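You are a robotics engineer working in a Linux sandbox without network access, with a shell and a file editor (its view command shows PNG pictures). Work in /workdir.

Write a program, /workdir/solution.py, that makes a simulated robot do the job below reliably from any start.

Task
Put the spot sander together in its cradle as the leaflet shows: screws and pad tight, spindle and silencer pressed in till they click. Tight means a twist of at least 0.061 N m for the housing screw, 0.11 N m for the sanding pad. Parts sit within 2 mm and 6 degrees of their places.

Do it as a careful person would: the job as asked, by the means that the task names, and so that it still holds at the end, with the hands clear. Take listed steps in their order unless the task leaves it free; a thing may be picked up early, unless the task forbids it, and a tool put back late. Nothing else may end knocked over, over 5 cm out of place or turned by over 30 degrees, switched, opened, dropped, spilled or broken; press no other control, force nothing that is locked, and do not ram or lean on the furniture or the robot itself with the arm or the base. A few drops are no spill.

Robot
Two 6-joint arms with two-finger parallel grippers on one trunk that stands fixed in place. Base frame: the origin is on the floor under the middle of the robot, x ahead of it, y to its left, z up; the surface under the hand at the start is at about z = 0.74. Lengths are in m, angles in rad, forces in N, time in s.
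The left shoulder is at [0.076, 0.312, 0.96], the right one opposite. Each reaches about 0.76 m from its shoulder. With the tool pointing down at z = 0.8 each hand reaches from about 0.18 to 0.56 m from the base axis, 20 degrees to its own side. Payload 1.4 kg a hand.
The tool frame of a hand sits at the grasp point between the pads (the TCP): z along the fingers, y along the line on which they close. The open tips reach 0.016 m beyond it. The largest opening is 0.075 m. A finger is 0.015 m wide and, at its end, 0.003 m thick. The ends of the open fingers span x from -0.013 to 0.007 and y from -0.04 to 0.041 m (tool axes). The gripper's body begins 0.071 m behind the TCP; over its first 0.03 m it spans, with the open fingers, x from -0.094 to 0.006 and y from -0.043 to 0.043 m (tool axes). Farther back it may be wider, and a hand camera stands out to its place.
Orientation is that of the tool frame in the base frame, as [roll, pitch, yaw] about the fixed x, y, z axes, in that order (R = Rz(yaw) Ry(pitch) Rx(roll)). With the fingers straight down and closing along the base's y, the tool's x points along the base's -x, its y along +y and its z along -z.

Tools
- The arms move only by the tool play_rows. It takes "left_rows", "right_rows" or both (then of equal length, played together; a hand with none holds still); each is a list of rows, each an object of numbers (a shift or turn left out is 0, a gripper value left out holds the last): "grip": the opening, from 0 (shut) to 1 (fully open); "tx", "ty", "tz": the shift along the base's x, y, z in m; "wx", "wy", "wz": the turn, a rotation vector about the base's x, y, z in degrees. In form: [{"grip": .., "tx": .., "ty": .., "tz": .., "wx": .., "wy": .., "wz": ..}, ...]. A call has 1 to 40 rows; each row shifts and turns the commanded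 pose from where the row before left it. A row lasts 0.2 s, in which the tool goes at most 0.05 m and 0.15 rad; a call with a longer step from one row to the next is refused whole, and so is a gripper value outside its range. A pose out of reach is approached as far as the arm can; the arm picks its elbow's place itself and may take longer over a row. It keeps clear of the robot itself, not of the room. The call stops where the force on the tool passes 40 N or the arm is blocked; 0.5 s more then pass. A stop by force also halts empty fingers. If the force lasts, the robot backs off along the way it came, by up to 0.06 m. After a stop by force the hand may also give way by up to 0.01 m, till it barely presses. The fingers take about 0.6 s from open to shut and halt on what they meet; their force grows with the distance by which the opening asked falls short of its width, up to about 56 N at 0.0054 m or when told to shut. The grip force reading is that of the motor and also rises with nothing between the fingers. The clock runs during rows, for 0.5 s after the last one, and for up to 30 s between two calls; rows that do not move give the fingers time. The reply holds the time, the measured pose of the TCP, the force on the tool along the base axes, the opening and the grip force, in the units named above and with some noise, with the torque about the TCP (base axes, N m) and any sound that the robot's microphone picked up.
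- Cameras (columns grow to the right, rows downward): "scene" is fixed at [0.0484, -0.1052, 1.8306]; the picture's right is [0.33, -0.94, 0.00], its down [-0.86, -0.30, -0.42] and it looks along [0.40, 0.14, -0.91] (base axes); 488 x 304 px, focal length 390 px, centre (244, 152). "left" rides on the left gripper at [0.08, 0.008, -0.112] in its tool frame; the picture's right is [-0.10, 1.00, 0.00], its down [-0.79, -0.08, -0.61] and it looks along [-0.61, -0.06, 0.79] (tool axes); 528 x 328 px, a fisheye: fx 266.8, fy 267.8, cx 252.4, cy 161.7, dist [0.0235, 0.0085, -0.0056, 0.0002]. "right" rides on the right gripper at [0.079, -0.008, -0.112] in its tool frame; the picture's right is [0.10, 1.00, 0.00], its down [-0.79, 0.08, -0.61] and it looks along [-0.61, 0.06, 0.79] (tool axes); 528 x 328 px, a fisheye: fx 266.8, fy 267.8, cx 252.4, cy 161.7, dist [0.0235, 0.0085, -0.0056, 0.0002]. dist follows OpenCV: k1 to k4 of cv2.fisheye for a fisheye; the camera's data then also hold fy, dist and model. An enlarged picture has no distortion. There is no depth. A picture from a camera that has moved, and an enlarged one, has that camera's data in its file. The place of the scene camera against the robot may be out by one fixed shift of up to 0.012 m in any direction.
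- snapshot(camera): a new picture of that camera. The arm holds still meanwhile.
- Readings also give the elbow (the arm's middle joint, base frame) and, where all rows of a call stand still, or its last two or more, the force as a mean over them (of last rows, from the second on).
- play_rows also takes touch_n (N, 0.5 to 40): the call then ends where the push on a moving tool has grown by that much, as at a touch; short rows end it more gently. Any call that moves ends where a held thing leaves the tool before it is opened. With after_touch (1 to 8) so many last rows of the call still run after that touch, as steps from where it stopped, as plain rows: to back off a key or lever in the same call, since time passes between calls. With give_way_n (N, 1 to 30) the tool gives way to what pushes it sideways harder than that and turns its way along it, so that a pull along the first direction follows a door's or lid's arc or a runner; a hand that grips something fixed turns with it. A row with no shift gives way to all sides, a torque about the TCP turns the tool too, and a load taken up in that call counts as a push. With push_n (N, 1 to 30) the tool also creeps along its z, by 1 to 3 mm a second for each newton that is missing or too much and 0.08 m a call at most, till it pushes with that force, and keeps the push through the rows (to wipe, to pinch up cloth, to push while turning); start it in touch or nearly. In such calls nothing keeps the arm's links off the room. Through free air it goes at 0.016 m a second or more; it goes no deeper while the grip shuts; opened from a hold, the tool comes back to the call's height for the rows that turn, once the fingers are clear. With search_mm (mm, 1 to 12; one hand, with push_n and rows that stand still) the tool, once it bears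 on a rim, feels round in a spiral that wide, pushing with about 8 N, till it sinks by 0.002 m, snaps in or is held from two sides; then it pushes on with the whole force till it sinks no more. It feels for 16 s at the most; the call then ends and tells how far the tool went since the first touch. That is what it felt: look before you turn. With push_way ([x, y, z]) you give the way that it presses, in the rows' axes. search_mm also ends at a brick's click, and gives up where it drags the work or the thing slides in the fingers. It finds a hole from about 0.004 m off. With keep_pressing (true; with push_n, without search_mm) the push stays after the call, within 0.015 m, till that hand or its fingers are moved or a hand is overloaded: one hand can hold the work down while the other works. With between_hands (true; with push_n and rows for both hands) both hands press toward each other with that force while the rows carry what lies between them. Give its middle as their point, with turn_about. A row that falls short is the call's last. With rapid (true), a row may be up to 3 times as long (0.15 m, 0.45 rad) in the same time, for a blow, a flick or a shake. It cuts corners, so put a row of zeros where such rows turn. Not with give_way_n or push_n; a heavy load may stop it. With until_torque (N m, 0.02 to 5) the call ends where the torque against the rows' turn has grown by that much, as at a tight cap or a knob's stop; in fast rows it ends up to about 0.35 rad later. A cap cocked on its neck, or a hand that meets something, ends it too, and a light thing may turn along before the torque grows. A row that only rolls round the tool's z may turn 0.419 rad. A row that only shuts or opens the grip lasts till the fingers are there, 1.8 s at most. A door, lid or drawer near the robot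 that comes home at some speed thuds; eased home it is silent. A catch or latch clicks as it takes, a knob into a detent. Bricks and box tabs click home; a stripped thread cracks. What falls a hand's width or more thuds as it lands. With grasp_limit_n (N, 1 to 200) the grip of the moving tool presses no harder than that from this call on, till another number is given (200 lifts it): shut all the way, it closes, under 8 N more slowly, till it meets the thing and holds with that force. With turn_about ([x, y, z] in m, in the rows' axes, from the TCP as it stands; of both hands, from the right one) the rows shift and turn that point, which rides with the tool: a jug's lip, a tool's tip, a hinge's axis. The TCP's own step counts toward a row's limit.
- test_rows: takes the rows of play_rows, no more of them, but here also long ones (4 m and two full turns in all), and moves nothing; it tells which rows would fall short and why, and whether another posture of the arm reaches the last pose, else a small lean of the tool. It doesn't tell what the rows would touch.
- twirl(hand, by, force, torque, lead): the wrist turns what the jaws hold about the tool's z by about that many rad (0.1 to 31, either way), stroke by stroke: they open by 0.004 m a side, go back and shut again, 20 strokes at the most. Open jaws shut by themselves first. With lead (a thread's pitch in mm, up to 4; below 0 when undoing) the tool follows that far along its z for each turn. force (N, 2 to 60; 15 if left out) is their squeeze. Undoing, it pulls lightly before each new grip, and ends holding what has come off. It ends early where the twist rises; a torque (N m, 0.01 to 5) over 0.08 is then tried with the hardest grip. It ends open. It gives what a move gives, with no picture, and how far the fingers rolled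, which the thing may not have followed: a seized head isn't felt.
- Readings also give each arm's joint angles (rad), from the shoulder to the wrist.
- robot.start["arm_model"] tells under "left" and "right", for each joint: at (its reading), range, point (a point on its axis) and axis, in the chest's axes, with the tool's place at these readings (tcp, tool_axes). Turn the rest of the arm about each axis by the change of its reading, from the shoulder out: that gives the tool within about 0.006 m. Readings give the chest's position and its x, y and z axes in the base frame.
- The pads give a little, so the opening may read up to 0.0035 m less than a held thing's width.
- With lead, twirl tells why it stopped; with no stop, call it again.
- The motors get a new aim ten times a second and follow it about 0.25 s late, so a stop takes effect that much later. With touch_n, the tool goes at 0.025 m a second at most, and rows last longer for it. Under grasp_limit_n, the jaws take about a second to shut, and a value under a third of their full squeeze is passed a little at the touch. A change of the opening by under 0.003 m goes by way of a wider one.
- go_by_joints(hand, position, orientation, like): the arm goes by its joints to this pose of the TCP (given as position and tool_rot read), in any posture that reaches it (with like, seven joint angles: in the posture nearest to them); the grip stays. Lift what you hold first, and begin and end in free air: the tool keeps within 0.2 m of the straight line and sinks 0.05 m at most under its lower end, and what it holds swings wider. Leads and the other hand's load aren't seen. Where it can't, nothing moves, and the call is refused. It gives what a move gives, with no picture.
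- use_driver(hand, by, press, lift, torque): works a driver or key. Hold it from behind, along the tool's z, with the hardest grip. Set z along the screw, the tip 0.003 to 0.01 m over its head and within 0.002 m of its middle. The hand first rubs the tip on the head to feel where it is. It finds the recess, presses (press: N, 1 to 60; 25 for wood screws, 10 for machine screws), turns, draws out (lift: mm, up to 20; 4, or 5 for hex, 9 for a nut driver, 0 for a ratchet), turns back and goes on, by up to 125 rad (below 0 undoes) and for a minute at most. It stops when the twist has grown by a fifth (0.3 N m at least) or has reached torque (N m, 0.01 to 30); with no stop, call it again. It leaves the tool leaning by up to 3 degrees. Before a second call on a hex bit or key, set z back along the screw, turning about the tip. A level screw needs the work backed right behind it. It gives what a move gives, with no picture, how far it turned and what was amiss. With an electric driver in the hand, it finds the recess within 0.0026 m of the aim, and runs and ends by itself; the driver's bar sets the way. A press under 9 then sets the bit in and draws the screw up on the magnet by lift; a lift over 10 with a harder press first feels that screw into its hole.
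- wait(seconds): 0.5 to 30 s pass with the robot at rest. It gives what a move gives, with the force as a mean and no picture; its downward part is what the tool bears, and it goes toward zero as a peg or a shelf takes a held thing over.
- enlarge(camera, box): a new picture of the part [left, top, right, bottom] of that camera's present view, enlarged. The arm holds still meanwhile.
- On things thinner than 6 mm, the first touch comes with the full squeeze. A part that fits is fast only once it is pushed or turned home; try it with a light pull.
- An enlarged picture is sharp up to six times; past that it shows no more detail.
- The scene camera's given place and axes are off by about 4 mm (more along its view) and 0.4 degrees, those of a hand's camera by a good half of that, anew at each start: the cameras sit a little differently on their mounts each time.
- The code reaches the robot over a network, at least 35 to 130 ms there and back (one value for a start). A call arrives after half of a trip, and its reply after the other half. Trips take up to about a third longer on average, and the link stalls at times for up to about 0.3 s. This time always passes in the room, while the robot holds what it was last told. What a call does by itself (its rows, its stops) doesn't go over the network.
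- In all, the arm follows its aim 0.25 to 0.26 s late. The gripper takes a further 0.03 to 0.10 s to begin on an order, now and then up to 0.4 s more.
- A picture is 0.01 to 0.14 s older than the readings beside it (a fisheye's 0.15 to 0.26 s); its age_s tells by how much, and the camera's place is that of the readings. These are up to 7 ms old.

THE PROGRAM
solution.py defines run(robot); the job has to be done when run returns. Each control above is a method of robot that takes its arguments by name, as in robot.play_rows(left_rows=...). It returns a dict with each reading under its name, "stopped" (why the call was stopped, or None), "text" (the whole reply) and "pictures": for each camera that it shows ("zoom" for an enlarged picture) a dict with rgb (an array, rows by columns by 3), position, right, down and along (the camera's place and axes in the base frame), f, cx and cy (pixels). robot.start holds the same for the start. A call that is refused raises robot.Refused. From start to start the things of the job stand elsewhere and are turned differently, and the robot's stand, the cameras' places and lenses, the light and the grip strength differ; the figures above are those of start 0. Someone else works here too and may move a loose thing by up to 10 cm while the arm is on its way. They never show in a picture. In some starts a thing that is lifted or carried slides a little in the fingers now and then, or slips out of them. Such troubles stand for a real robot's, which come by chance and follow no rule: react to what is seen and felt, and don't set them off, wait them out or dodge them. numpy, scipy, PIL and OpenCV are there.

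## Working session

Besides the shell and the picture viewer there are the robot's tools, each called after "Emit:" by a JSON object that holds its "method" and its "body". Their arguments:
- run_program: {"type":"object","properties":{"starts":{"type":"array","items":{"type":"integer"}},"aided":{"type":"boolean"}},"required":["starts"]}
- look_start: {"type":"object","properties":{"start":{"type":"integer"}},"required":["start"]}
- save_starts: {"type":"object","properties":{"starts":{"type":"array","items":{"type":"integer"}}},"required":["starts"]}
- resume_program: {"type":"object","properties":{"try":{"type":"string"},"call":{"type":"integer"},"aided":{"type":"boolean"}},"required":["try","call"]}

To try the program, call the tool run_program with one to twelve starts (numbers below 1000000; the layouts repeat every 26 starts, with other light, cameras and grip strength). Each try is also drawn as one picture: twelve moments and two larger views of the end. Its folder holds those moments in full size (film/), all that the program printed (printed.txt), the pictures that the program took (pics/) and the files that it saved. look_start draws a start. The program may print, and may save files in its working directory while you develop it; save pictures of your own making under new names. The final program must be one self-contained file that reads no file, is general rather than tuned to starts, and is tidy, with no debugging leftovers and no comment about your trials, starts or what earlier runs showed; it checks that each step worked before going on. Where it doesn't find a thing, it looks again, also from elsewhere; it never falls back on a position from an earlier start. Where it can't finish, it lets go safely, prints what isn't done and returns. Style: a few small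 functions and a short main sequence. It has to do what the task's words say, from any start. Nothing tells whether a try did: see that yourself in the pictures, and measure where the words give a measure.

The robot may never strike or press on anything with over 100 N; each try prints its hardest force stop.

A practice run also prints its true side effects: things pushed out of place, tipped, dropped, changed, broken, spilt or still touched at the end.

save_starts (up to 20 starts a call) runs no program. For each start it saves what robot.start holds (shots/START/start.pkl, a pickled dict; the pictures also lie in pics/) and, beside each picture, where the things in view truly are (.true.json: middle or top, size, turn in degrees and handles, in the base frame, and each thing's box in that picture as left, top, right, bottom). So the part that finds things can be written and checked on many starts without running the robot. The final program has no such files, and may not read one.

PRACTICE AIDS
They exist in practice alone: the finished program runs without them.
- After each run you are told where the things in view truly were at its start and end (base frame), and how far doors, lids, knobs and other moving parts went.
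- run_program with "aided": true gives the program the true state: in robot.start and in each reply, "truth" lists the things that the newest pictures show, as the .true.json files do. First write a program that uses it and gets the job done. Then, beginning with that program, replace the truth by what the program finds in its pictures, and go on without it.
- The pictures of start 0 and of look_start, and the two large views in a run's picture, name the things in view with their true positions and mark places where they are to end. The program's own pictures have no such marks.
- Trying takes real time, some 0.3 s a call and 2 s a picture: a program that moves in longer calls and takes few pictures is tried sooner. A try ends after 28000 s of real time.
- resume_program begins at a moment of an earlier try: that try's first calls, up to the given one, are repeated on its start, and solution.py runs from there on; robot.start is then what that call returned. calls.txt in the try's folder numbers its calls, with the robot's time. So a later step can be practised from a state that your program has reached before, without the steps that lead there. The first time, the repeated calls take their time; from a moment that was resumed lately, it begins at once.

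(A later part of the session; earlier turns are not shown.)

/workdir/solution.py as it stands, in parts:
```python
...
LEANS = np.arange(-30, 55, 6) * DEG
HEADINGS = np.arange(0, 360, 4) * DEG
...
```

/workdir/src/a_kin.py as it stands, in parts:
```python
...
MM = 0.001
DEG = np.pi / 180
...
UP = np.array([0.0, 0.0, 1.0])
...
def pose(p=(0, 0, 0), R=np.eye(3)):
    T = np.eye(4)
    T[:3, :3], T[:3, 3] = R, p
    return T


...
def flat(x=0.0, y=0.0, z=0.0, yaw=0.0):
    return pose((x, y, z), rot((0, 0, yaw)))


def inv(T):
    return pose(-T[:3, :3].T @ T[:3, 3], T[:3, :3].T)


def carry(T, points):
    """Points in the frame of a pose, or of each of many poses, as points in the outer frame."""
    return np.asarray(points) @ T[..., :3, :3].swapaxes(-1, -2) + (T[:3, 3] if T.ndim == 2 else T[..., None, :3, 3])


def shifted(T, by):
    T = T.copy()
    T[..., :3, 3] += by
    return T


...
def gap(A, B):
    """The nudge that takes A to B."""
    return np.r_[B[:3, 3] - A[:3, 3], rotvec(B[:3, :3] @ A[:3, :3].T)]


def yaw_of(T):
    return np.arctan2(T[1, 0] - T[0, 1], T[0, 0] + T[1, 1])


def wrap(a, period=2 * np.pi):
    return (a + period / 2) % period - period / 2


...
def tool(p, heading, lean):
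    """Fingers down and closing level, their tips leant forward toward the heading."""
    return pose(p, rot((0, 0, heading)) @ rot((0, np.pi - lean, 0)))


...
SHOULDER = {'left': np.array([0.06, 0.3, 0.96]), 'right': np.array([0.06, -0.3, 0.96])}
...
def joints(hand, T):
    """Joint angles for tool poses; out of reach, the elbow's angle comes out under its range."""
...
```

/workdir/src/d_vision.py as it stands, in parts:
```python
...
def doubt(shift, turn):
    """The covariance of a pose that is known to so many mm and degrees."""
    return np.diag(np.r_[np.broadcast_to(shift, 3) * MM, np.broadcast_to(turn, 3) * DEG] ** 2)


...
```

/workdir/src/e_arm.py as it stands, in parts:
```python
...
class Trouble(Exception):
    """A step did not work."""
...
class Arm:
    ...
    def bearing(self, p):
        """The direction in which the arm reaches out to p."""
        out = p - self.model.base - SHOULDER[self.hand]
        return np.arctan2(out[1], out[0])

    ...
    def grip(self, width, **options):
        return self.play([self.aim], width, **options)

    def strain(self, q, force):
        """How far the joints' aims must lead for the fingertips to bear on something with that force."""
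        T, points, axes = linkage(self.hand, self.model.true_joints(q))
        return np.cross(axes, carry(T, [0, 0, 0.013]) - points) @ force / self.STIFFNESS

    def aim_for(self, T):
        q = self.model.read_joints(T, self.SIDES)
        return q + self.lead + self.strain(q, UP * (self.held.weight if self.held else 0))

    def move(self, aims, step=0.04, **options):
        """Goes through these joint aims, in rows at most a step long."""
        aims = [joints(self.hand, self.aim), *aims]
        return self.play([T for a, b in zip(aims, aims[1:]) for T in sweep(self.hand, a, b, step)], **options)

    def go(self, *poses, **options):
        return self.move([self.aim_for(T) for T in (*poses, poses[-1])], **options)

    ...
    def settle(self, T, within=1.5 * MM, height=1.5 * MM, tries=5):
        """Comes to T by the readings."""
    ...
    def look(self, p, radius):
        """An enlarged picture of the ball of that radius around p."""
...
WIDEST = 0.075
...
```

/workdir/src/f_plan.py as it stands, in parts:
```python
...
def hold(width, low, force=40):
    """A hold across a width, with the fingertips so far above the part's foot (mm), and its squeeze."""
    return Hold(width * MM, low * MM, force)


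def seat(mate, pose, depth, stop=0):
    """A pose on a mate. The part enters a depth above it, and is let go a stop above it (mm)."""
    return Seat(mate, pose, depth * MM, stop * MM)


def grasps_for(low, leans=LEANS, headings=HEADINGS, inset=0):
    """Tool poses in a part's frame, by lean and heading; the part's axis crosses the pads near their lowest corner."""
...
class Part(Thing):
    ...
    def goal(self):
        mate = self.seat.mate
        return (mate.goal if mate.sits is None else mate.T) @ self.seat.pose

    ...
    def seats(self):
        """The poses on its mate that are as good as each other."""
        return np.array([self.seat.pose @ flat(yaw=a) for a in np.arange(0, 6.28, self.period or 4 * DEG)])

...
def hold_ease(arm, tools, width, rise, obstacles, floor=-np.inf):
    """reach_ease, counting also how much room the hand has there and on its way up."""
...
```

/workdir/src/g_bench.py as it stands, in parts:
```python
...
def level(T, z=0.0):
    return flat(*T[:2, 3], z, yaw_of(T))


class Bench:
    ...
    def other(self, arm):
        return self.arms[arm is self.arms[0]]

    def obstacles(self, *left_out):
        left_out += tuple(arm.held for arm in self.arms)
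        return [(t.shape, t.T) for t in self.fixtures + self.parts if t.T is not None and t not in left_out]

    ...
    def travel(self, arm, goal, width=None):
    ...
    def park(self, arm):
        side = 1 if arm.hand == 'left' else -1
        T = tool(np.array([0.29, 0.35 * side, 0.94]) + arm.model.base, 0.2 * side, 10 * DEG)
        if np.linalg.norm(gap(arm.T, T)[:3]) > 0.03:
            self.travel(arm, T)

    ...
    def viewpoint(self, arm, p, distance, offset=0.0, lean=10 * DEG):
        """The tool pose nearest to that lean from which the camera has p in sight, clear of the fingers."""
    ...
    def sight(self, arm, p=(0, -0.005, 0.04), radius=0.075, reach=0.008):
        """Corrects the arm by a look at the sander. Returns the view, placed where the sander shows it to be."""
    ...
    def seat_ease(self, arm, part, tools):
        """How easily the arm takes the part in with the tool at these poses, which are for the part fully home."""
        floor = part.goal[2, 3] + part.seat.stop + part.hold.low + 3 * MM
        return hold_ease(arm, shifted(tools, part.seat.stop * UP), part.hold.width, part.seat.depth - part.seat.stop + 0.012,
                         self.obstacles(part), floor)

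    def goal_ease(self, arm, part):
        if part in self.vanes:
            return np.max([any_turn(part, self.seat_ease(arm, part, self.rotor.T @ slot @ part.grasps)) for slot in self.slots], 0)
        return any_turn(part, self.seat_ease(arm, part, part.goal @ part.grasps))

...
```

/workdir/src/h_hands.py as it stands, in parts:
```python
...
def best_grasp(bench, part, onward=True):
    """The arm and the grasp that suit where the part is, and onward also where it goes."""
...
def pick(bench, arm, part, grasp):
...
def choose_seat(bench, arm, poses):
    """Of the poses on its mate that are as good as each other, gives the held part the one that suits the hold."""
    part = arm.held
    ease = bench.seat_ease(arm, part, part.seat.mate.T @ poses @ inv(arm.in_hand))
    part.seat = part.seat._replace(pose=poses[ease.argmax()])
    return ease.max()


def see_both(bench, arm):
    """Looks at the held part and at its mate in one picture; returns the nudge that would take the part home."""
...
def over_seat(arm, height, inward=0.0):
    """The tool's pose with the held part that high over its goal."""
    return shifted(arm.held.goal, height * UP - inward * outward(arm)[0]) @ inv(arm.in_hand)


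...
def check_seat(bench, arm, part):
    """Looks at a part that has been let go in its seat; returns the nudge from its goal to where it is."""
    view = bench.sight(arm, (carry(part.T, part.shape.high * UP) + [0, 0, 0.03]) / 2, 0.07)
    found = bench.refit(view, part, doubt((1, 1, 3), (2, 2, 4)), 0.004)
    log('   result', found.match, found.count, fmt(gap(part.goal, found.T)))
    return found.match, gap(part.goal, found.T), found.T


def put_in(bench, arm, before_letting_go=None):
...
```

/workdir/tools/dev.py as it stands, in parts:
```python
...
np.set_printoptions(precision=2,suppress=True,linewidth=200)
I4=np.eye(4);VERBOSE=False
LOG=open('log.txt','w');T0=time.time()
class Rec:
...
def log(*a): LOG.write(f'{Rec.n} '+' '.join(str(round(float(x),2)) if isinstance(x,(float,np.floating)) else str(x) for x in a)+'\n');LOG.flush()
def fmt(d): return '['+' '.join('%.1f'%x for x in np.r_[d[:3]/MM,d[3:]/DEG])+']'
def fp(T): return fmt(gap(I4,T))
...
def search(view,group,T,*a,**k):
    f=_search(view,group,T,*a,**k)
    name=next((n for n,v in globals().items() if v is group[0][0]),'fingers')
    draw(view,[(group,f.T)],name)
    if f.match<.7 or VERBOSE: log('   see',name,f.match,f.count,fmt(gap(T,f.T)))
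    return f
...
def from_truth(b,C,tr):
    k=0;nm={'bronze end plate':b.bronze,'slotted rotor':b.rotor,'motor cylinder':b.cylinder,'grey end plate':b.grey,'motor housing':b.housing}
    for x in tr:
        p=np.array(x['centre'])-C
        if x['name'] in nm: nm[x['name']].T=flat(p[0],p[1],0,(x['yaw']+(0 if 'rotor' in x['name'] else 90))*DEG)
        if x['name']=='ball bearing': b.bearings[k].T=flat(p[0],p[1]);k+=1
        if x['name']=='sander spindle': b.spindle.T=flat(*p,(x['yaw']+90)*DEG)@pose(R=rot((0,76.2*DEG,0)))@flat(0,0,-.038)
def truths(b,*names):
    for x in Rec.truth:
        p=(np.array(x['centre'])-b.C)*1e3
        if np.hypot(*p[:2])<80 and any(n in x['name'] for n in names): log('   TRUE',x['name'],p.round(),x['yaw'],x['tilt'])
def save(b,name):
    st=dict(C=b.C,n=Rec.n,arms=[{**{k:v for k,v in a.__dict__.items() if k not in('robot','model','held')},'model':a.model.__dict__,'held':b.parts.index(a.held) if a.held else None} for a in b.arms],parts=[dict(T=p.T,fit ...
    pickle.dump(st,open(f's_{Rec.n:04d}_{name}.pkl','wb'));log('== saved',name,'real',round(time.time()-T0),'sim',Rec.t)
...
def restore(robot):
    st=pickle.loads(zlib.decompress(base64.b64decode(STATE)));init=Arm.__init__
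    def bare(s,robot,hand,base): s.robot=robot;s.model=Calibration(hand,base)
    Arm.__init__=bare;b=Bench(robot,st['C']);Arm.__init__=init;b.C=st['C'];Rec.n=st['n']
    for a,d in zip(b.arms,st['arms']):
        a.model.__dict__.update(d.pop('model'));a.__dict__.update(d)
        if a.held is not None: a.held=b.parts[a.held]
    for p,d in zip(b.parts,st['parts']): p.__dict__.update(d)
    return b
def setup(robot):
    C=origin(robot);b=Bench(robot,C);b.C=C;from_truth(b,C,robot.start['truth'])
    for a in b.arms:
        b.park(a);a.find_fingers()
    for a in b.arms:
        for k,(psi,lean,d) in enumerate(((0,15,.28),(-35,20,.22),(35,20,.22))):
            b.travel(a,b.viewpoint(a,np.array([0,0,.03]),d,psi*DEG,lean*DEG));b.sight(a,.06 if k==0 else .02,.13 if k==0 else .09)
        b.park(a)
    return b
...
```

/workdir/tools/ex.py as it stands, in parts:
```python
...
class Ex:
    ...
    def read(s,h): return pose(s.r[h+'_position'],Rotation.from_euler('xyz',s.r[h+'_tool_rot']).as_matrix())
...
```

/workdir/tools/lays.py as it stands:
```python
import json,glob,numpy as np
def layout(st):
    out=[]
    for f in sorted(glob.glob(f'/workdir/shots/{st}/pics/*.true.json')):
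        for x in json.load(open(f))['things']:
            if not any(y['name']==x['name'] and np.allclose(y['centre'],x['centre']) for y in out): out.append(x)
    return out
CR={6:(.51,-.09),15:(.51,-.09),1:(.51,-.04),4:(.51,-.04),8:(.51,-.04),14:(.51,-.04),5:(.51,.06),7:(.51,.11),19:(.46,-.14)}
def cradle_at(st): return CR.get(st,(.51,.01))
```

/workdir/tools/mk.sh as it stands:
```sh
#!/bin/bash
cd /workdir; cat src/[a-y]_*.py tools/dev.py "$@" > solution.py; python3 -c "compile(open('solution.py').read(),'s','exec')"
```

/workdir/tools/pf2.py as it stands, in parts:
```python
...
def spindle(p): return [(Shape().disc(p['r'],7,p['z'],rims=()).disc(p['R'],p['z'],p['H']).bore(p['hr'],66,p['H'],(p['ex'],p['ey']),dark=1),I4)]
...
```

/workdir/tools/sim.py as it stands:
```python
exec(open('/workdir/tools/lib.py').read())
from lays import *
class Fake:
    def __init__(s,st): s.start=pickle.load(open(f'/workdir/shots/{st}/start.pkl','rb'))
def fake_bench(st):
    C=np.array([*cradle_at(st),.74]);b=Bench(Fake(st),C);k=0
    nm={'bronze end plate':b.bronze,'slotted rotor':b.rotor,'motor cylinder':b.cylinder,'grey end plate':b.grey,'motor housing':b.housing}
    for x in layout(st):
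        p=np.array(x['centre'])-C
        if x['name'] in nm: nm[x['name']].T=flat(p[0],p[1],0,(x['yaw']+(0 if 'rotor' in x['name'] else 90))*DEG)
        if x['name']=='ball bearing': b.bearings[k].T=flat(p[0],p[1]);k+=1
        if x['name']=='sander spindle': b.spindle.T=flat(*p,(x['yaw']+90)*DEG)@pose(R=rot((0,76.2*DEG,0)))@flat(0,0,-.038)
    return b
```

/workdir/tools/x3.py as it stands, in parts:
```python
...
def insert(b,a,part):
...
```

```bash
cd /workdir; cat > src/i_steps.py <<'EOF'


# ---------------------------------------------------------------- vanes, presses and threads

def turned(T, about, angle):
    """T turned about the upright through a point."""
    return flat(*about[:2], yaw=angle) @ flat(*-about[:2]) @ T


def turn_rotor(bench, arm):
    """With a vane half in its slot, turns the rotor so that another slot is within reach, or last to its own place."""
    vane, rotor = arm.held, bench.rotor
    bench.slots = [slot for slot in bench.slots if np.linalg.norm(gap(slot, vane.seat.pose)[:3]) > 5 * MM]
    axis, off = rotor.T[:3, 3], yaw_of(rotor.T) - yaw_of(rotor.goal)

    def worth(turn):
        poses = [rotor.T @ slot @ flat(yaw=a) for slot in bench.slots for a in (0, np.pi)]
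        ease = bench.seat_ease(arm, vane, turned(np.array([vane.goal, *poses]), axis, turn) @ inv(arm.in_hand))
        onward = ease[1:].max() if poses else -9 * abs(wrap(off + turn, rotor.period))
        return min(ease[0], 0.2) + min(onward, 0.2) - 0.3 * abs(turn)
    target = off + max(-wrap(off, 36 * DEG) + np.array([-36, 0, 36]) * DEG, key=worth)
    for _ in range(4):
        turn = wrap(target - yaw_of(rotor.T) + yaw_of(rotor.goal))
        log('   rotor off', wrap(yaw_of(rotor.T) - yaw_of(rotor.goal)) / DEG, 'turn', turn / DEG, fp(rotor.T))
        if abs(turn) < (5 if bench.slots else 2) * DEG:
            return
        T = over_seat(arm, vane.seat.stop)
        arm.go(*[turned(T, axis, a) for a in np.linspace(0, turn + 5 * DEG * np.sign(turn), 10)], turned(T, axis, turn))
        rotor.sits = rotor.sits @ flat(yaw=turn)
        log('   after turn', fmt(see_both(bench, arm)))


def press(bench, part, width):
    """Presses on a part with the fingertips until it clicks home."""
    tools = part.T @ grasps_for(part.shape.high[2])
    eases = [hold_ease(arm, tools, width, 0.02, bench.obstacles(part)) - 2 * np.abs(LEANS - 10 * DEG)[:, None]
             - 0.5 * np.abs(wrap(HEADINGS + yaw_of(part.T) - arm.bearing(part.T[:3, 3]))) for arm in bench.arms]
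    k, i, j = np.unravel_index(np.argmax(eases), np.shape(eases))
    arm, T = bench.arms[k], tools[i, j]
    log('   press', arm.hand, np.max(eases), lean_of(T), head_of(T))
    bench.park(bench.other(arm))
    bench.travel(arm, shifted(T, 0.02 * UP), width)
    bench.sight(arm, carry(part.T, part.shape.middle) / 2 + [0, 0, 0.02])
    arm.settle(shifted(T, 0.004 * UP), 1 * MM, 2 * MM)
    q = arm.aim_for(T)
    arm.go(shifted(T, -0.002 * UP), step=0.002)
    for force in range(3, 40, 3):
        reply = arm.move([q + arm.strain(q, -force * UP)] * 4, 0.004)
        log('   force', force, fmt(gap(T, arm.T)), np.array(reply[arm.hand + '_contact_force']), np.array(reply[arm.hand + '_ft_torque']),
            'aim-q', ((joints(arm.hand, arm.aim) - arm.q) * 1e3).round(), 'strain', (arm.strain(q, -force * UP) * 1e3).round())
        DATA.append((arm.hand, arm.q, joints(arm.hand, arm.aim), reply[arm.hand + '_contact_force'], reply[arm.hand + '_ft_torque']))
        if 'click' in reply['text'] or reply['stopped'] or np.hypot(*gap(T, arm.T)[:2]) > 5 * MM:
            break
    arm.move([q], 0.01)
    arm.go(shifted(T, 0.03 * UP), step=0.01)
    match, off, T = check_seat(bench, arm, part)
    if match > 0.45:
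        part.sits = level(inv(part.seat.mate.T) @ T, part.seat.pose[2, 3] + off[2])


def longest_stroke(bench, part):
    """The arm that can turn a part farthest at one hold, and the tool's poses for that in the part's frame, clockwise."""
    best = []
    for arm in bench.arms:
        tools = part.goal @ part.grasps
        able = hold_ease(arm, tools, part.hold.width, part.seat.stop + 0.012, bench.obstacles(part), part.goal[2, 3] + part.hold.low + 3 * MM) > -0.6
        for row, grasps in zip(able, part.grasps):
            for first in np.nonzero(row & ~np.roll(row, 1))[0]:
                count = np.argmin(np.roll(row, -first))
                best.append((count, arm, np.roll(grasps, -first, 0)[:count][::-1]))
    return max(best, key=lambda way: way[0])[1:]


def screw_in(bench, part, force, strokes):
    arm, stroke = longest_stroke(bench, part)
    log('   stroke', arm.hand, len(stroke) * 4, 'lean', lean_of(stroke[0]), 'from', head_of(part.goal @ stroke[0]))
    bench.park(bench.other(arm))
    width = min(part.hold.width + 0.008, WIDEST)
    bench.travel(arm, shifted(part.T @ stroke[0], 0.02 * UP), width)
    for k in range(strokes):
        if k % 3 == 0:
            match, off, T = check_seat(bench, arm, part)
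            truths(bench, part.name)
            if match > 0.45:
                part.sits = level(inv(part.seat.mate.T) @ T, part.seat.pose[2, 3] + off[2])
        poses = level(part.T, part.T[2, 3]) @ stroke
        arm.settle(poses[0], 1.5 * MM, 2 * MM, 3)
        miss = gap(poses[0], arm.T)
        arm.grip(0, grasp_limit_n=force)
        held = arm.width
        reply = arm.go(*shifted(poses[[*range(0, len(poses) - 1, 2), -1]], -0.003 * UP))
        log('   stroke', k, fmt(miss), 'w %.1f' % (held * 1e3), 'end', fmt(gap(poses[-1], arm.T)), np.array(reply[arm.hand + '_ft_torque']),
            'aim-q', ((joints(arm.hand, arm.aim) - arm.q) * 1e3).round())
        arm.grip(width)
        arm.go(*shifted(poses[::-2], 0.01 * UP))
EOF
python3 - <<'EOF'
s=open('/workdir/tools/dev.py').read()
s=s.replace("parts=[dict(T=p.T,fitted=p.fitted,seat=p.seat) for p in b.parts])","slots=b.slots,parts=[dict(place=p.place,sits=p.sits,pose=p.seat.pose) for p in b.parts])")
s=s.replace("    for p,d in zip(b.parts,st['parts']): p.__dict__.update(d)\n","    for p,d in zip(b.parts,st['parts']): p.place,p.sits,p.seat=d['place'],d['sits'],p.seat._replace(pose=d['pose'])\n    b.slots=st['slots']\n")
s=s.replace("]].T=flat","]].place=flat").replace("b.bearings[k].T=","b.bearings[k].place=").replace("b.spindle.T=","b.spindle.place=")
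s=s.replace("b.sight(a,.06 if k==0 else .02,.13 if k==0 else .09)","b.sight(a,(0,-.005,.04),.13 if k==0 else .09,.06 if k==0 else .02)")
s=s.replace("I4=np.eye(4);","DATA=[];I4=np.eye(4);").replace("if f.match<.7 or","if f.match<.6 or")
s+='''def start_no(robot):
    import glob
    return int(os.getcwd().split('start')[-1]) if 'start' in os.getcwd() else -1
def do(b,part,**k):
    a,g,e=best_grasp(b,part);log('#####',part.name,a.hand,'ease',e,'lean',lean_of(g))
    if e<-9: raise Trouble('no grasp')
    pick(b,a,part,g);put_in(b,a,**k);truths(b,part.name);save(b,part.name.split()[0])
'''
open('/workdir/tools/dev.py','w').write(s)
s=open('/workdir/tools/sim.py').read()
s=s.replace("]].T=flat","]].place=flat").replace("b.bearings[k].T=","b.bearings[k].place=").replace("b.spindle.T=","b.spindle.place=")
s+='''def log(*a): print(*a)
def lean_of(T): return np.arcsin(-T[2,0])/DEG
def head_of(T): return np.arctan2(-T[0,1],T[1,1])/DEG
'''
open('/workdir/tools/sim.py','w').write(s)
EOF
cat > tools/t2.py <<'EOF'
exec(open('/workdir/tools/sim.py').read())
for st in map(int,sys.argv[1:]):
    b=fake_bench(st);o=f'{st:2d}';t=time.time()
    for p in(b.bearings[0],b.bronze,b.rotor,b.cylinder,b.vanes[0],b.vanes[4],b.grey,b.bearings[1],b.housing,*b.screws,b.spindle,b.silencer,b.pad):
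        a,g,e=best_grasp(b,p)
        o+=f" | {p.name[:3]} {a.hand[0]}{e:.1f}@{lean_of(g):.0f}" if e>-9 else f" | {p.name[:3]} pick{best_grasp(b,p,False)[2]:.1f} goal{max(b.goal_ease(a,p).max() for a in b.arms):.1f}"
        p.sits=p.seat.pose
        if p.name in('screw','pad'):
            a,s=longest_stroke(b,p);o+=f' S{a.hand[0]}{len(s)*4}@{lean_of(s[0]):.0f}'
    print(o,round(time.time()-t))
EOF
python3 tools/t2.py 0 1 2 3 4 5 6 7 19
```

```text
 0 | bea l0.9@36 | bro l0.9@30 | rot l1.0@24 | cyl l0.9@36 | van l0.9@18 | van l0.9@18 | gre r0.9@24 | bea r1.1@24 | hou pick0.9 goal0.9 | scr l0.8@42 Sl128@30 | scr r1.0@24 Sr164@30 | scr r0.6@30 Sl60@24 | spi l0.7@60 | sil r1.2@12 | pad r1.0@24 Sl152@48 8
 1 | bea l0.9@36 | bro l0.9@36 | rot l1.0@24 | cyl r0.2@-12 | van l0.8@24 | van l0.8@24 | gre r1.1@12 | bea r1.1@24 | hou r1.1@18 | scr r1.0@24 Sl124@42 | scr r1.0@24 Sr184@30 | scr r1.0@24 Sr60@42 | spi r0.7@54 | sil r1.2@12 | pad r1.0@18 Sr160@36 8
 2 | bea l0.9@36 | bro r0.9@24 | rot l1.1@18 | cyl l1.1@18 | van l0.9@18 | van l0.9@18 | gre r-0.1@18 | bea l1.1@18 | hou r0.2@-30 | scr l0.8@42 Sl128@30 | scr r1.0@24 Sr164@30 | scr r0.6@30 Sl60@24 | spi pick-inf goal0.9 | sil r1.2@12 | pad r1.0@24 Sl152@48 9
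 3 | bea l0.9@36 | bro l0.5@36 | rot l0.9@36 | cyl l0.9@24 | van l0.9@18 | van l0.9@18 | gre l1.0@18 | bea r1.1@24 | hou r1.0@24 | scr l0.8@42 Sl128@30 | scr r1.0@24 Sr164@30 | scr r0.6@30 Sl60@24 | spi r0.7@60 | sil r1.2@12 | pad r1.0@24 Sl152@48 8
 4 | bea l0.9@36 | bro r0.9@18 | rot r1.0@24 | cyl l0.9@30 | van l0.8@24 | van l0.8@24 | gre r-2.2@12 | bea r1.1@24 | hou r0.9@18 | scr r1.0@24 Sl124@42 | scr r1.0@24 Sr184@30 | scr r1.0@24 Sr60@42 | spi r0.0@-30 | sil r1.2@12 | pad r1.0@18 Sr160@36 8
 5 | bea l0.9@36 | bro pick0.8 goal0.7 | rot l1.0@18 | cyl l1.1@12 | van l0.9@12 | van l0.9@12 | gre l1.0@12 | bea r1.0@30 | hou r1.0@30 | scr l0.9@36 Sl132@30 | scr r1.0@24 Sr152@54 | scr l0.4@42 Sl80@24 | spi r0.6@42 | sil r1.1@18 | pad r0.9@30 Sl164@30 8
 6 | bea r0.9@6 | bro r-0.7@42 | rot r1.0@24 | cyl r0.8@36 | van l0.7@30 | van l0.8@30 | gre r0.5@12 | bea r1.2@12 | hou r1.1@12 | scr r1.0@24 Sl120@48 | scr r1.0@24 Sr192@30 | scr r1.0@18 Sr88@12 | spi r0.7@54 | sil r1.2@12 | pad r1.0@24 Sr176@12 9
 7 | bea l0.9@36 | bro l0.7@6 | rot l1.2@12 | cyl l1.2@12 | van l0.9@12 | van l0.9@12 | gre l1.2@12 | bea l0.9@36 | hou pick1.0 goal1.0 | scr l0.9@30 Sl132@30 | scr r1.0@30 Sl144@30 | scr l0.7@36 Sl96@18 | spi pick-inf goal0.9 | sil r1.0@24 | pad r0.9@36 Sl204@12 10
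19 | bea l0.8@36 | bro l0.9@36 | rot r1.2@12 | cyl l0.9@36 | van r0.8@24 | van l0.7@30 | gre r0.4@6 | bea r1.2@12 | hou r1.1@12 | scr r1.1@12 Sr156@0 | scr r1.0@24 Sr188@30 | scr r1.1@12 Sr168@0 | spi r0.8@54 | sil r1.2@12 | pad r1.1@12 Sr232@0 10
```

```bash
cd /workdir; python3 - <<'EOF'
import sys; sys.path.insert(0,'tools')
from lays import *
d={}
for st in range(20):
    for x in layout(st):
        if x['name']=='motor cylinder': d[tuple(x['centre'][:2])]=st
s=open('tools/dev.py').read()
i=s.index('def start_no');j=s.index('def do(')
s=s[:i]+f'''SIG={d!r}
def start_no(robot):
    c=next(x['centre'] for x in robot.start['truth'] if x['name']=='motor cylinder')
    return SIG[min(SIG,key=lambda k:np.hypot(k[0]-c[0],k[1]-c[1]))]
'''+s[j:]
s+='''def guarded(f):
    def run(robot):
        robot=Rec(robot)
        try: f(robot)
        except Exception: log(traceback.format_exc()[-900:])
        log('END real',round(time.time()-T0),'cpu',round(time.process_time()),'sim',Rec.t);pickle.dump(DATA,open('data.pkl','wb'))
    return run
'''
open('tools/dev.py','w').write(s)
EOF
cat > tools/x6.py <<'EOF'
def probe(robot,b):
    a=b.arms[0]
    for z in(.755,.85):
      for be in(-75,-50,-25,0,25):
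        for lean in(0,20,36,50):
            u=np.array([np.cos(be*DEG),np.sin(be*DEG),0]);P=[tool(SHOULDER['left']*[1,1,0]+z*UP+u*d,be*DEG,lean*DEG) for d in np.arange(.44,.12,-.01)]
            rows=[dict(zip(('tx','ty','tz','wx','wy','wz'),(gap(A,B)/[1,1,1,DEG,DEG,DEG]).round(4).tolist())) for A,B in zip([a.aim]+P,P)]
            r=robot.r.test_rows(left_rows=rows);Rec.n+=1
            log('probe',z,be,lean,r['text'][:260].replace('\n',' | '))
@guarded
def run(robot):
    st=start_no(robot);log('start',st,os.getcwd(),os.cpu_count());b=setup(robot);save(b,'setup')
    if st==0:
        do(b,b.silencer);press(b,b.silencer,0);truths(b,'silencer');save(b,'pressed');probe(robot,b)
    if st==1:
        do(b,b.housing);do(b,b.screws[1]);screw_in(b,b.screws[1],15,16);save(b,'screwed')
    if st==8:
        do(b,b.bronze);do(b,b.rotor)
        for v in b.vanes[:2]: do(b,v,before_letting_go=turn_rotor)
    if st==6:
        p=b.spindle;a,g,e=best_grasp(b,p);log(a.hand,e,lean_of(g))
        for psi,lean in((0,10),(-50,20),(50,20)):
            b.travel(a,b.viewpoint(a,carry(p.T,p.shape.middle),.16,psi*DEG,lean*DEG));v=b.look(a,carry(p.T,p.shape.middle),.055,p)
            f=search(v,p.group,p.T,doubt(5,5),.01);DATA.append((v.rgb,v.f,v.centre,v.T,f.T))
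        pick(b,a,p,g);save(b,'held');v=b.look(a,carry(a.T@a.in_hand,p.shape.middle),.055,p);DATA.append((v.rgb,v.f,v.centre,v.T,a.T@a.in_hand))
        choose_seat(b,a,p.seats());b.travel(a,over_seat(a,p.seat.depth+.014));see_both(b,a)
    if st==3:
        for p in(b.bearings[0],b.bronze,b.rotor,b.cylinder): do(b,p)
        do(b,b.vanes[0],before_letting_go=turn_rotor)
EOF
tools/mk.sh tools/x6.py; (for i in $(seq 1 40); do sleep 15; top -bn1 | head -12 | tail -6; done > /tmp/top.txt 2>&1 &)
```

```text
(no output)
```

Emit:
{"method": "run_program", "body": {"starts": [0,1,8,6,3], "aided": true}}

```text
start 0: the program ran to its end; ended at 95 s after 104 calls; force stops 0; side effects: none; picture: runs/017_start0/film.png
truly, at the start (base frame, m): ball bearing middle [0.324, 0.17, 0.744], turned 142.0 degrees; ball bearing middle [0.562, -0.151, 0.744], turned -36.0 degrees; bronze end plate middle [0.512, 0.108, 0.744], turned -149.0 degrees; slotted rotor middle [0.586, 0.084, 0.751], turned -70.0 degrees; motor cylinder middle [0.67, 0.258, 0.75], turned -108.0 degrees; grey end plate middle [0.382, -0.239, 0.744], turned 5.0 degrees; motor housing middle [0.578, -0.467, 0.768], turned 14.0 degrees; housing screw middle [0.485, -0.19, 0.777], turned -90.0 degrees; housing screw middle [0.485, -0.222, 0.777], turned -90.0 degrees; housing screw middle [0.485, -0.254, 0.777], turned -90.0 degrees; sander spindle middle [0.351, -0.112, 0.754], turned 113.0 degrees; exhaust silencer middle [0.485, -0.292, 0.79], turned -90.0 degrees; sanding pad middle [0.59, -0.235, 0.789], turned -90.0 degrees; tee handle hex key middle [0.589, -0.333, 0.806], turned -90.0 degrees
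truly, at the end (base frame, m): ball bearing middle [0.324, 0.17, 0.744], turned 142.0 degrees; ball bearing middle [0.562, -0.151, 0.744], turned -36.0 degrees; bronze end plate middle [0.512, 0.108, 0.744], turned -149.0 degrees; slotted rotor middle [0.586, 0.084, 0.751], turned -70.0 degrees; motor cylinder middle [0.67, 0.258, 0.75], turned -108.0 degrees; rotor vane middle [0.57, 0.318, 0.757], turned 0.0 degrees; rotor vane middle [0.57, 0.284, 0.757], turned 0.0 degrees; rotor vane middle [0.57, 0.25, 0.757], turned 0.0 degrees; rotor vane middle [0.57, 0.216, 0.757], turned 0.0 degrees; rotor vane middle [0.57, 0.182, 0.757], turned 0.0 degrees; grey end plate middle [0.382, -0.239, 0.744], turned 5.0 degrees; motor housing middle [0.578, -0.467, 0.768], turned 14.0 degrees; housing screw middle [0.485, -0.19, 0.777], turned -90.0 degrees; housing screw middle [0.485, -0.222, 0.777], turned -90.0 degrees; housing screw middle [0.485, -0.254, 0.777], turned -90.0 degrees; sander spindle middle [0.351, -0.112, 0.754], turned 113.0 degrees

start 1: the program ran to its end; ended at 443 s after 168 calls; force stops 0; side effects: motor screw is still touched; picture: runs/017_start1/film.png
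truly, at the start (base frame, m): ball bearing middle [0.318, -0.036, 0.744], turned 178.0 degrees; ball bearing middle [0.61, -0.177, 0.744], turned 131.0 degrees; bronze end plate middle [0.44, 0.127, 0.744], turned -71.0 degrees; slotted rotor middle [0.542, 0.079, 0.751], turned 165.0 degrees; motor cylinder middle [0.382, 0.037, 0.75], turned 103.0 degrees; grey end plate middle [0.334, -0.308, 0.744], turned -66.0 degrees; motor housing middle [0.386, -0.437, 0.768], turned -148.0 degrees; housing screw middle [0.485, -0.24, 0.777], turned -90.0 degrees; housing screw middle [0.485, -0.272, 0.777], turned -90.0 degrees; housing screw middle [0.485, -0.304, 0.777], turned -90.0 degrees; sander spindle middle [0.404, -0.309, 0.754], turned 175.0 degrees; exhaust silencer middle [0.485, -0.342, 0.79], turned -90.0 degrees; sanding pad middle [0.59, -0.285, 0.789], turned -90.0 degrees; tee handle hex key middle [0.589, -0.383, 0.806], turned -90.0 degrees
truly, at the end (base frame, m): ball bearing middle [0.318, -0.036, 0.744], turned 178.0 degrees; ball bearing middle [0.61, -0.177, 0.744], turned 131.0 degrees; bronze end plate middle [0.44, 0.127, 0.744], turned -71.0 degrees; slotted rotor middle [0.542, 0.079, 0.751], turned 165.0 degrees; motor cylinder middle [0.382, 0.037, 0.75], turned 103.0 degrees; rotor vane middle [0.57, 0.268, 0.757], turned 0.0 degrees; rotor vane middle [0.57, 0.234, 0.757], turned 0.0 degrees; rotor vane middle [0.57, 0.2, 0.757], turned 0.0 degrees; rotor vane middle [0.57, 0.166, 0.757], turned 0.0 degrees; rotor vane middle [0.57, 0.132, 0.757], turned 0.0 degrees; grey end plate middle [0.334, -0.308, 0.744], turned -66.0 degrees; motor housing middle [0.511, -0.039, 0.806], turned -91.0 degrees; housing screw middle [0.485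, -0.24, 0.777], turned -90.0 degrees; housing screw middle [0.482, -0.055, 0.8], turned 166.0 degrees; housing screw middle [0.485, -0.304, 0.777], turned -90.0 degrees; sander spindle middle [0.404, -0.309, 0.754], turned 175.0 degrees

start 8: the program ran to its end; ended at 263 s after 182 calls; force stops 0; side effects: motor vane is still touched; picture: runs/017_start8/film.png
truly, at the start (base frame, m): ball bearing middle [0.434, -0.051, 0.744], turned -56.0 degrees; ball bearing middle [0.342, -0.291, 0.744], turned 107.0 degrees; bronze end plate middle [0.408, 0.309, 0.744], turned 25.0 degrees; slotted rotor middle [0.609, 0.131, 0.751], turned -14.0 degrees; motor cylinder middle [0.508, 0.127, 0.75], turned -174.0 degrees; grey end plate middle [0.373, -0.154, 0.744], turned -114.0 degrees; motor housing middle [0.349, -0.379, 0.768], turned 16.0 degrees; housing screw middle [0.485, -0.24, 0.777], turned -90.0 degrees; housing screw middle [0.485, -0.272, 0.777], turned -90.0 degrees; housing screw middle [0.485, -0.304, 0.777], turned -90.0 degrees; sander spindle middle [0.411, -0.252, 0.754], turned 22.0 degrees; exhaust silencer middle [0.485, -0.342, 0.79], turned -90.0 degrees; sanding pad middle [0.59, -0.285, 0.789], turned -90.0 degrees; sander head middle [0.51, -0.079, 0.782], turned -90.0 degrees; tee handle hex key middle [0.589, -0.383, 0.806], turned -90.0 degrees
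truly, at the end (base frame, m): ball bearing middle [0.434, -0.051, 0.744], turned -56.0 degrees; ball bearing middle [0.342, -0.291, 0.744], turned 107.0 degrees; bronze end plate middle [0.51, -0.042, 0.782], turned -90.0 degrees; slotted rotor middle [0.51, -0.042, 0.795], turned -54.0 degrees; motor cylinder middle [0.508, 0.127, 0.75], turned -174.0 degrees; rotor vane middle [0.57, 0.268, 0.757], turned 0.0 degrees; rotor vane middle [0.57, 0.234, 0.757], turned 0.0 degrees; rotor vane middle [0.57, 0.2, 0.757], turned 0.0 degrees; rotor vane middle [0.506, -0.042, 0.815], turned -18.0 degrees; rotor vane middle [0.51, -0.029, 0.796], turned -91.0 degrees; grey end plate middle [0.373, -0.154, 0.744], turned -114.0 degrees; motor housing middle [0.349, -0.379, 0.768], turned 16.0 degrees; housing screw middle [0.485, -0.24, 0.777], turned -90.0 degrees; housing screw middle [0.485, -0.272, 0.777], turned -90.0 degrees; housing screw middle [0.485, -0.304, 0.777], turned -90.0 degrees; sander spindle middle [0.411, -0.252, 0.754], turned 22.0 degrees

start 6: the program ran to its end; ended at 11 s after 8 calls; force stops 0; side effects: none; picture: runs/017_start6/film.png
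truly, at the start (base frame, m): ball bearing middle [0.307, -0.05, 0.744], turned 9.0 degrees; ball bearing middle [0.369, 0.117, 0.744], turned 178.0 degrees; bronze end plate middle [0.62, 0.051, 0.744], turned 0.0 degrees; slotted rotor middle [0.599, -0.164, 0.751], turned 111.0 degrees; motor cylinder middle [0.445, 0.167, 0.75], turned 27.0 degrees; grey end plate middle [0.399, -0.277, 0.744], turned 62.0 degrees; motor housing middle [0.381, -0.534, 0.768], turned -76.0 degrees; housing screw middle [0.485, -0.29, 0.777], turned -90.0 degrees; housing screw middle [0.485, -0.322, 0.777], turned -90.0 degrees; housing screw middle [0.485, -0.354, 0.777], turned -90.0 degrees; sander spindle middle [0.322, -0.427, 0.754], turned -42.0 degrees; exhaust silencer middle [0.485, -0.392, 0.79], turned -90.0 degrees; sanding pad middle [0.59, -0.335, 0.789], turned -90.0 degrees; tee handle hex key middle [0.589, -0.433, 0.806], turned -90.0 degrees
truly, at the end (base frame, m): ball bearing middle [0.307, -0.05, 0.744], turned 9.0 degrees; ball bearing middle [0.369, 0.117, 0.744], turned 178.0 degrees; bronze end plate middle [0.62, 0.051, 0.744], turned 0.0 degrees; slotted rotor middle [0.599, -0.164, 0.751], turned 111.0 degrees; motor cylinder middle [0.445, 0.167, 0.75], turned 27.0 degrees; rotor vane middle [0.57, 0.218, 0.757], turned 0.0 degrees; grey end plate middle [0.399, -0.277, 0.744], turned 62.0 degrees; motor housing middle [0.381, -0.534, 0.768], turned -76.0 degrees; housing screw middle [0.485, -0.29, 0.777], turned -90.0 degrees; housing screw middle [0.485, -0.322, 0.777], turned -90.0 degrees; housing screw middle [0.485, -0.354, 0.777], turned -90.0 degrees; sander spindle middle [0.322, -0.427, 0.754], turned -42.0 degrees; exhaust silencer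 middle [0.485, -0.392, 0.79], turned -90.0 degrees; sanding pad middle [0.59, -0.335, 0.789], turned -90.0 degrees; sander head middle [0.51, -0.129, 0.782], turned -90.0 degrees; leaflet middle [0.775, -0.141, 0.873], turned -93.0 degrees

start 3: the program ran to its end; ended at 160 s after 120 calls; force stops 0; side effects: none; picture: runs/017_start3/film.png
truly, at the start (base frame, m): ball bearing middle [0.4, 0.205, 0.744], turned -166.0 degrees; ball bearing middle [0.564, -0.148, 0.744], turned 95.0 degrees; bronze end plate middle [0.616, 0.037, 0.744], turned -45.0 degrees; slotted rotor middle [0.666, 0.262, 0.751], turned 34.0 degrees; motor cylinder middle [0.397, 0.04, 0.75], turned 126.0 degrees; grey end plate middle [0.346, -0.063, 0.744], turned 153.0 degrees; motor housing middle [0.404, -0.375, 0.768], turned -102.0 degrees; housing screw middle [0.485, -0.19, 0.777], turned -90.0 degrees; housing screw middle [0.485, -0.222, 0.777], turned -90.0 degrees; housing screw middle [0.485, -0.254, 0.777], turned -90.0 degrees; sander spindle middle [0.375, -0.206, 0.754], turned -162.0 degrees; exhaust silencer middle [0.485, -0.292, 0.79], turned -90.0 degrees; sanding pad middle [0.59, -0.235, 0.789], turned -90.0 degrees; tee handle hex key middle [0.589, -0.333, 0.806], turned -90.0 degrees
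truly, at the end (base frame, m): ball bearing middle [0.51, 0.01, 0.779], turned -171.0 degrees; ball bearing middle [0.564, -0.148, 0.744], turned 95.0 degrees; bronze end plate middle [0.51, 0.01, 0.782], turned -90.0 degrees; slotted rotor middle [0.509, 0.01, 0.795], turned 54.0 degrees; motor cylinder middle [0.51, 0.01, 0.796], turned -89.0 degrees; rotor vane middle [0.57, 0.318, 0.757], turned 0.0 degrees; rotor vane middle [0.57, 0.284, 0.757], turned 0.0 degrees; rotor vane middle [0.57, 0.25, 0.757], turned 0.0 degrees; rotor vane middle [0.57, 0.216, 0.757], turned 0.0 degrees; rotor vane middle [0.57, 0.182, 0.757], turned 0.0 degrees; grey end plate middle [0.346, -0.063, 0.744], turned 153.0 degrees; motor housing middle [0.404, -0.375, 0.768], turned -102.0 degrees; housing screw middle [0.485, -0.19, 0.777], turned -90.0 degrees; housing screw middle [0.485, -0.222, 0.777], turned -90.0 degrees; housing screw middle [0.485, -0.254, 0.777], turned -90.0 degrees; sander spindle middle [0.375, -0.206, 0.754], turned -162.0 degrees
```

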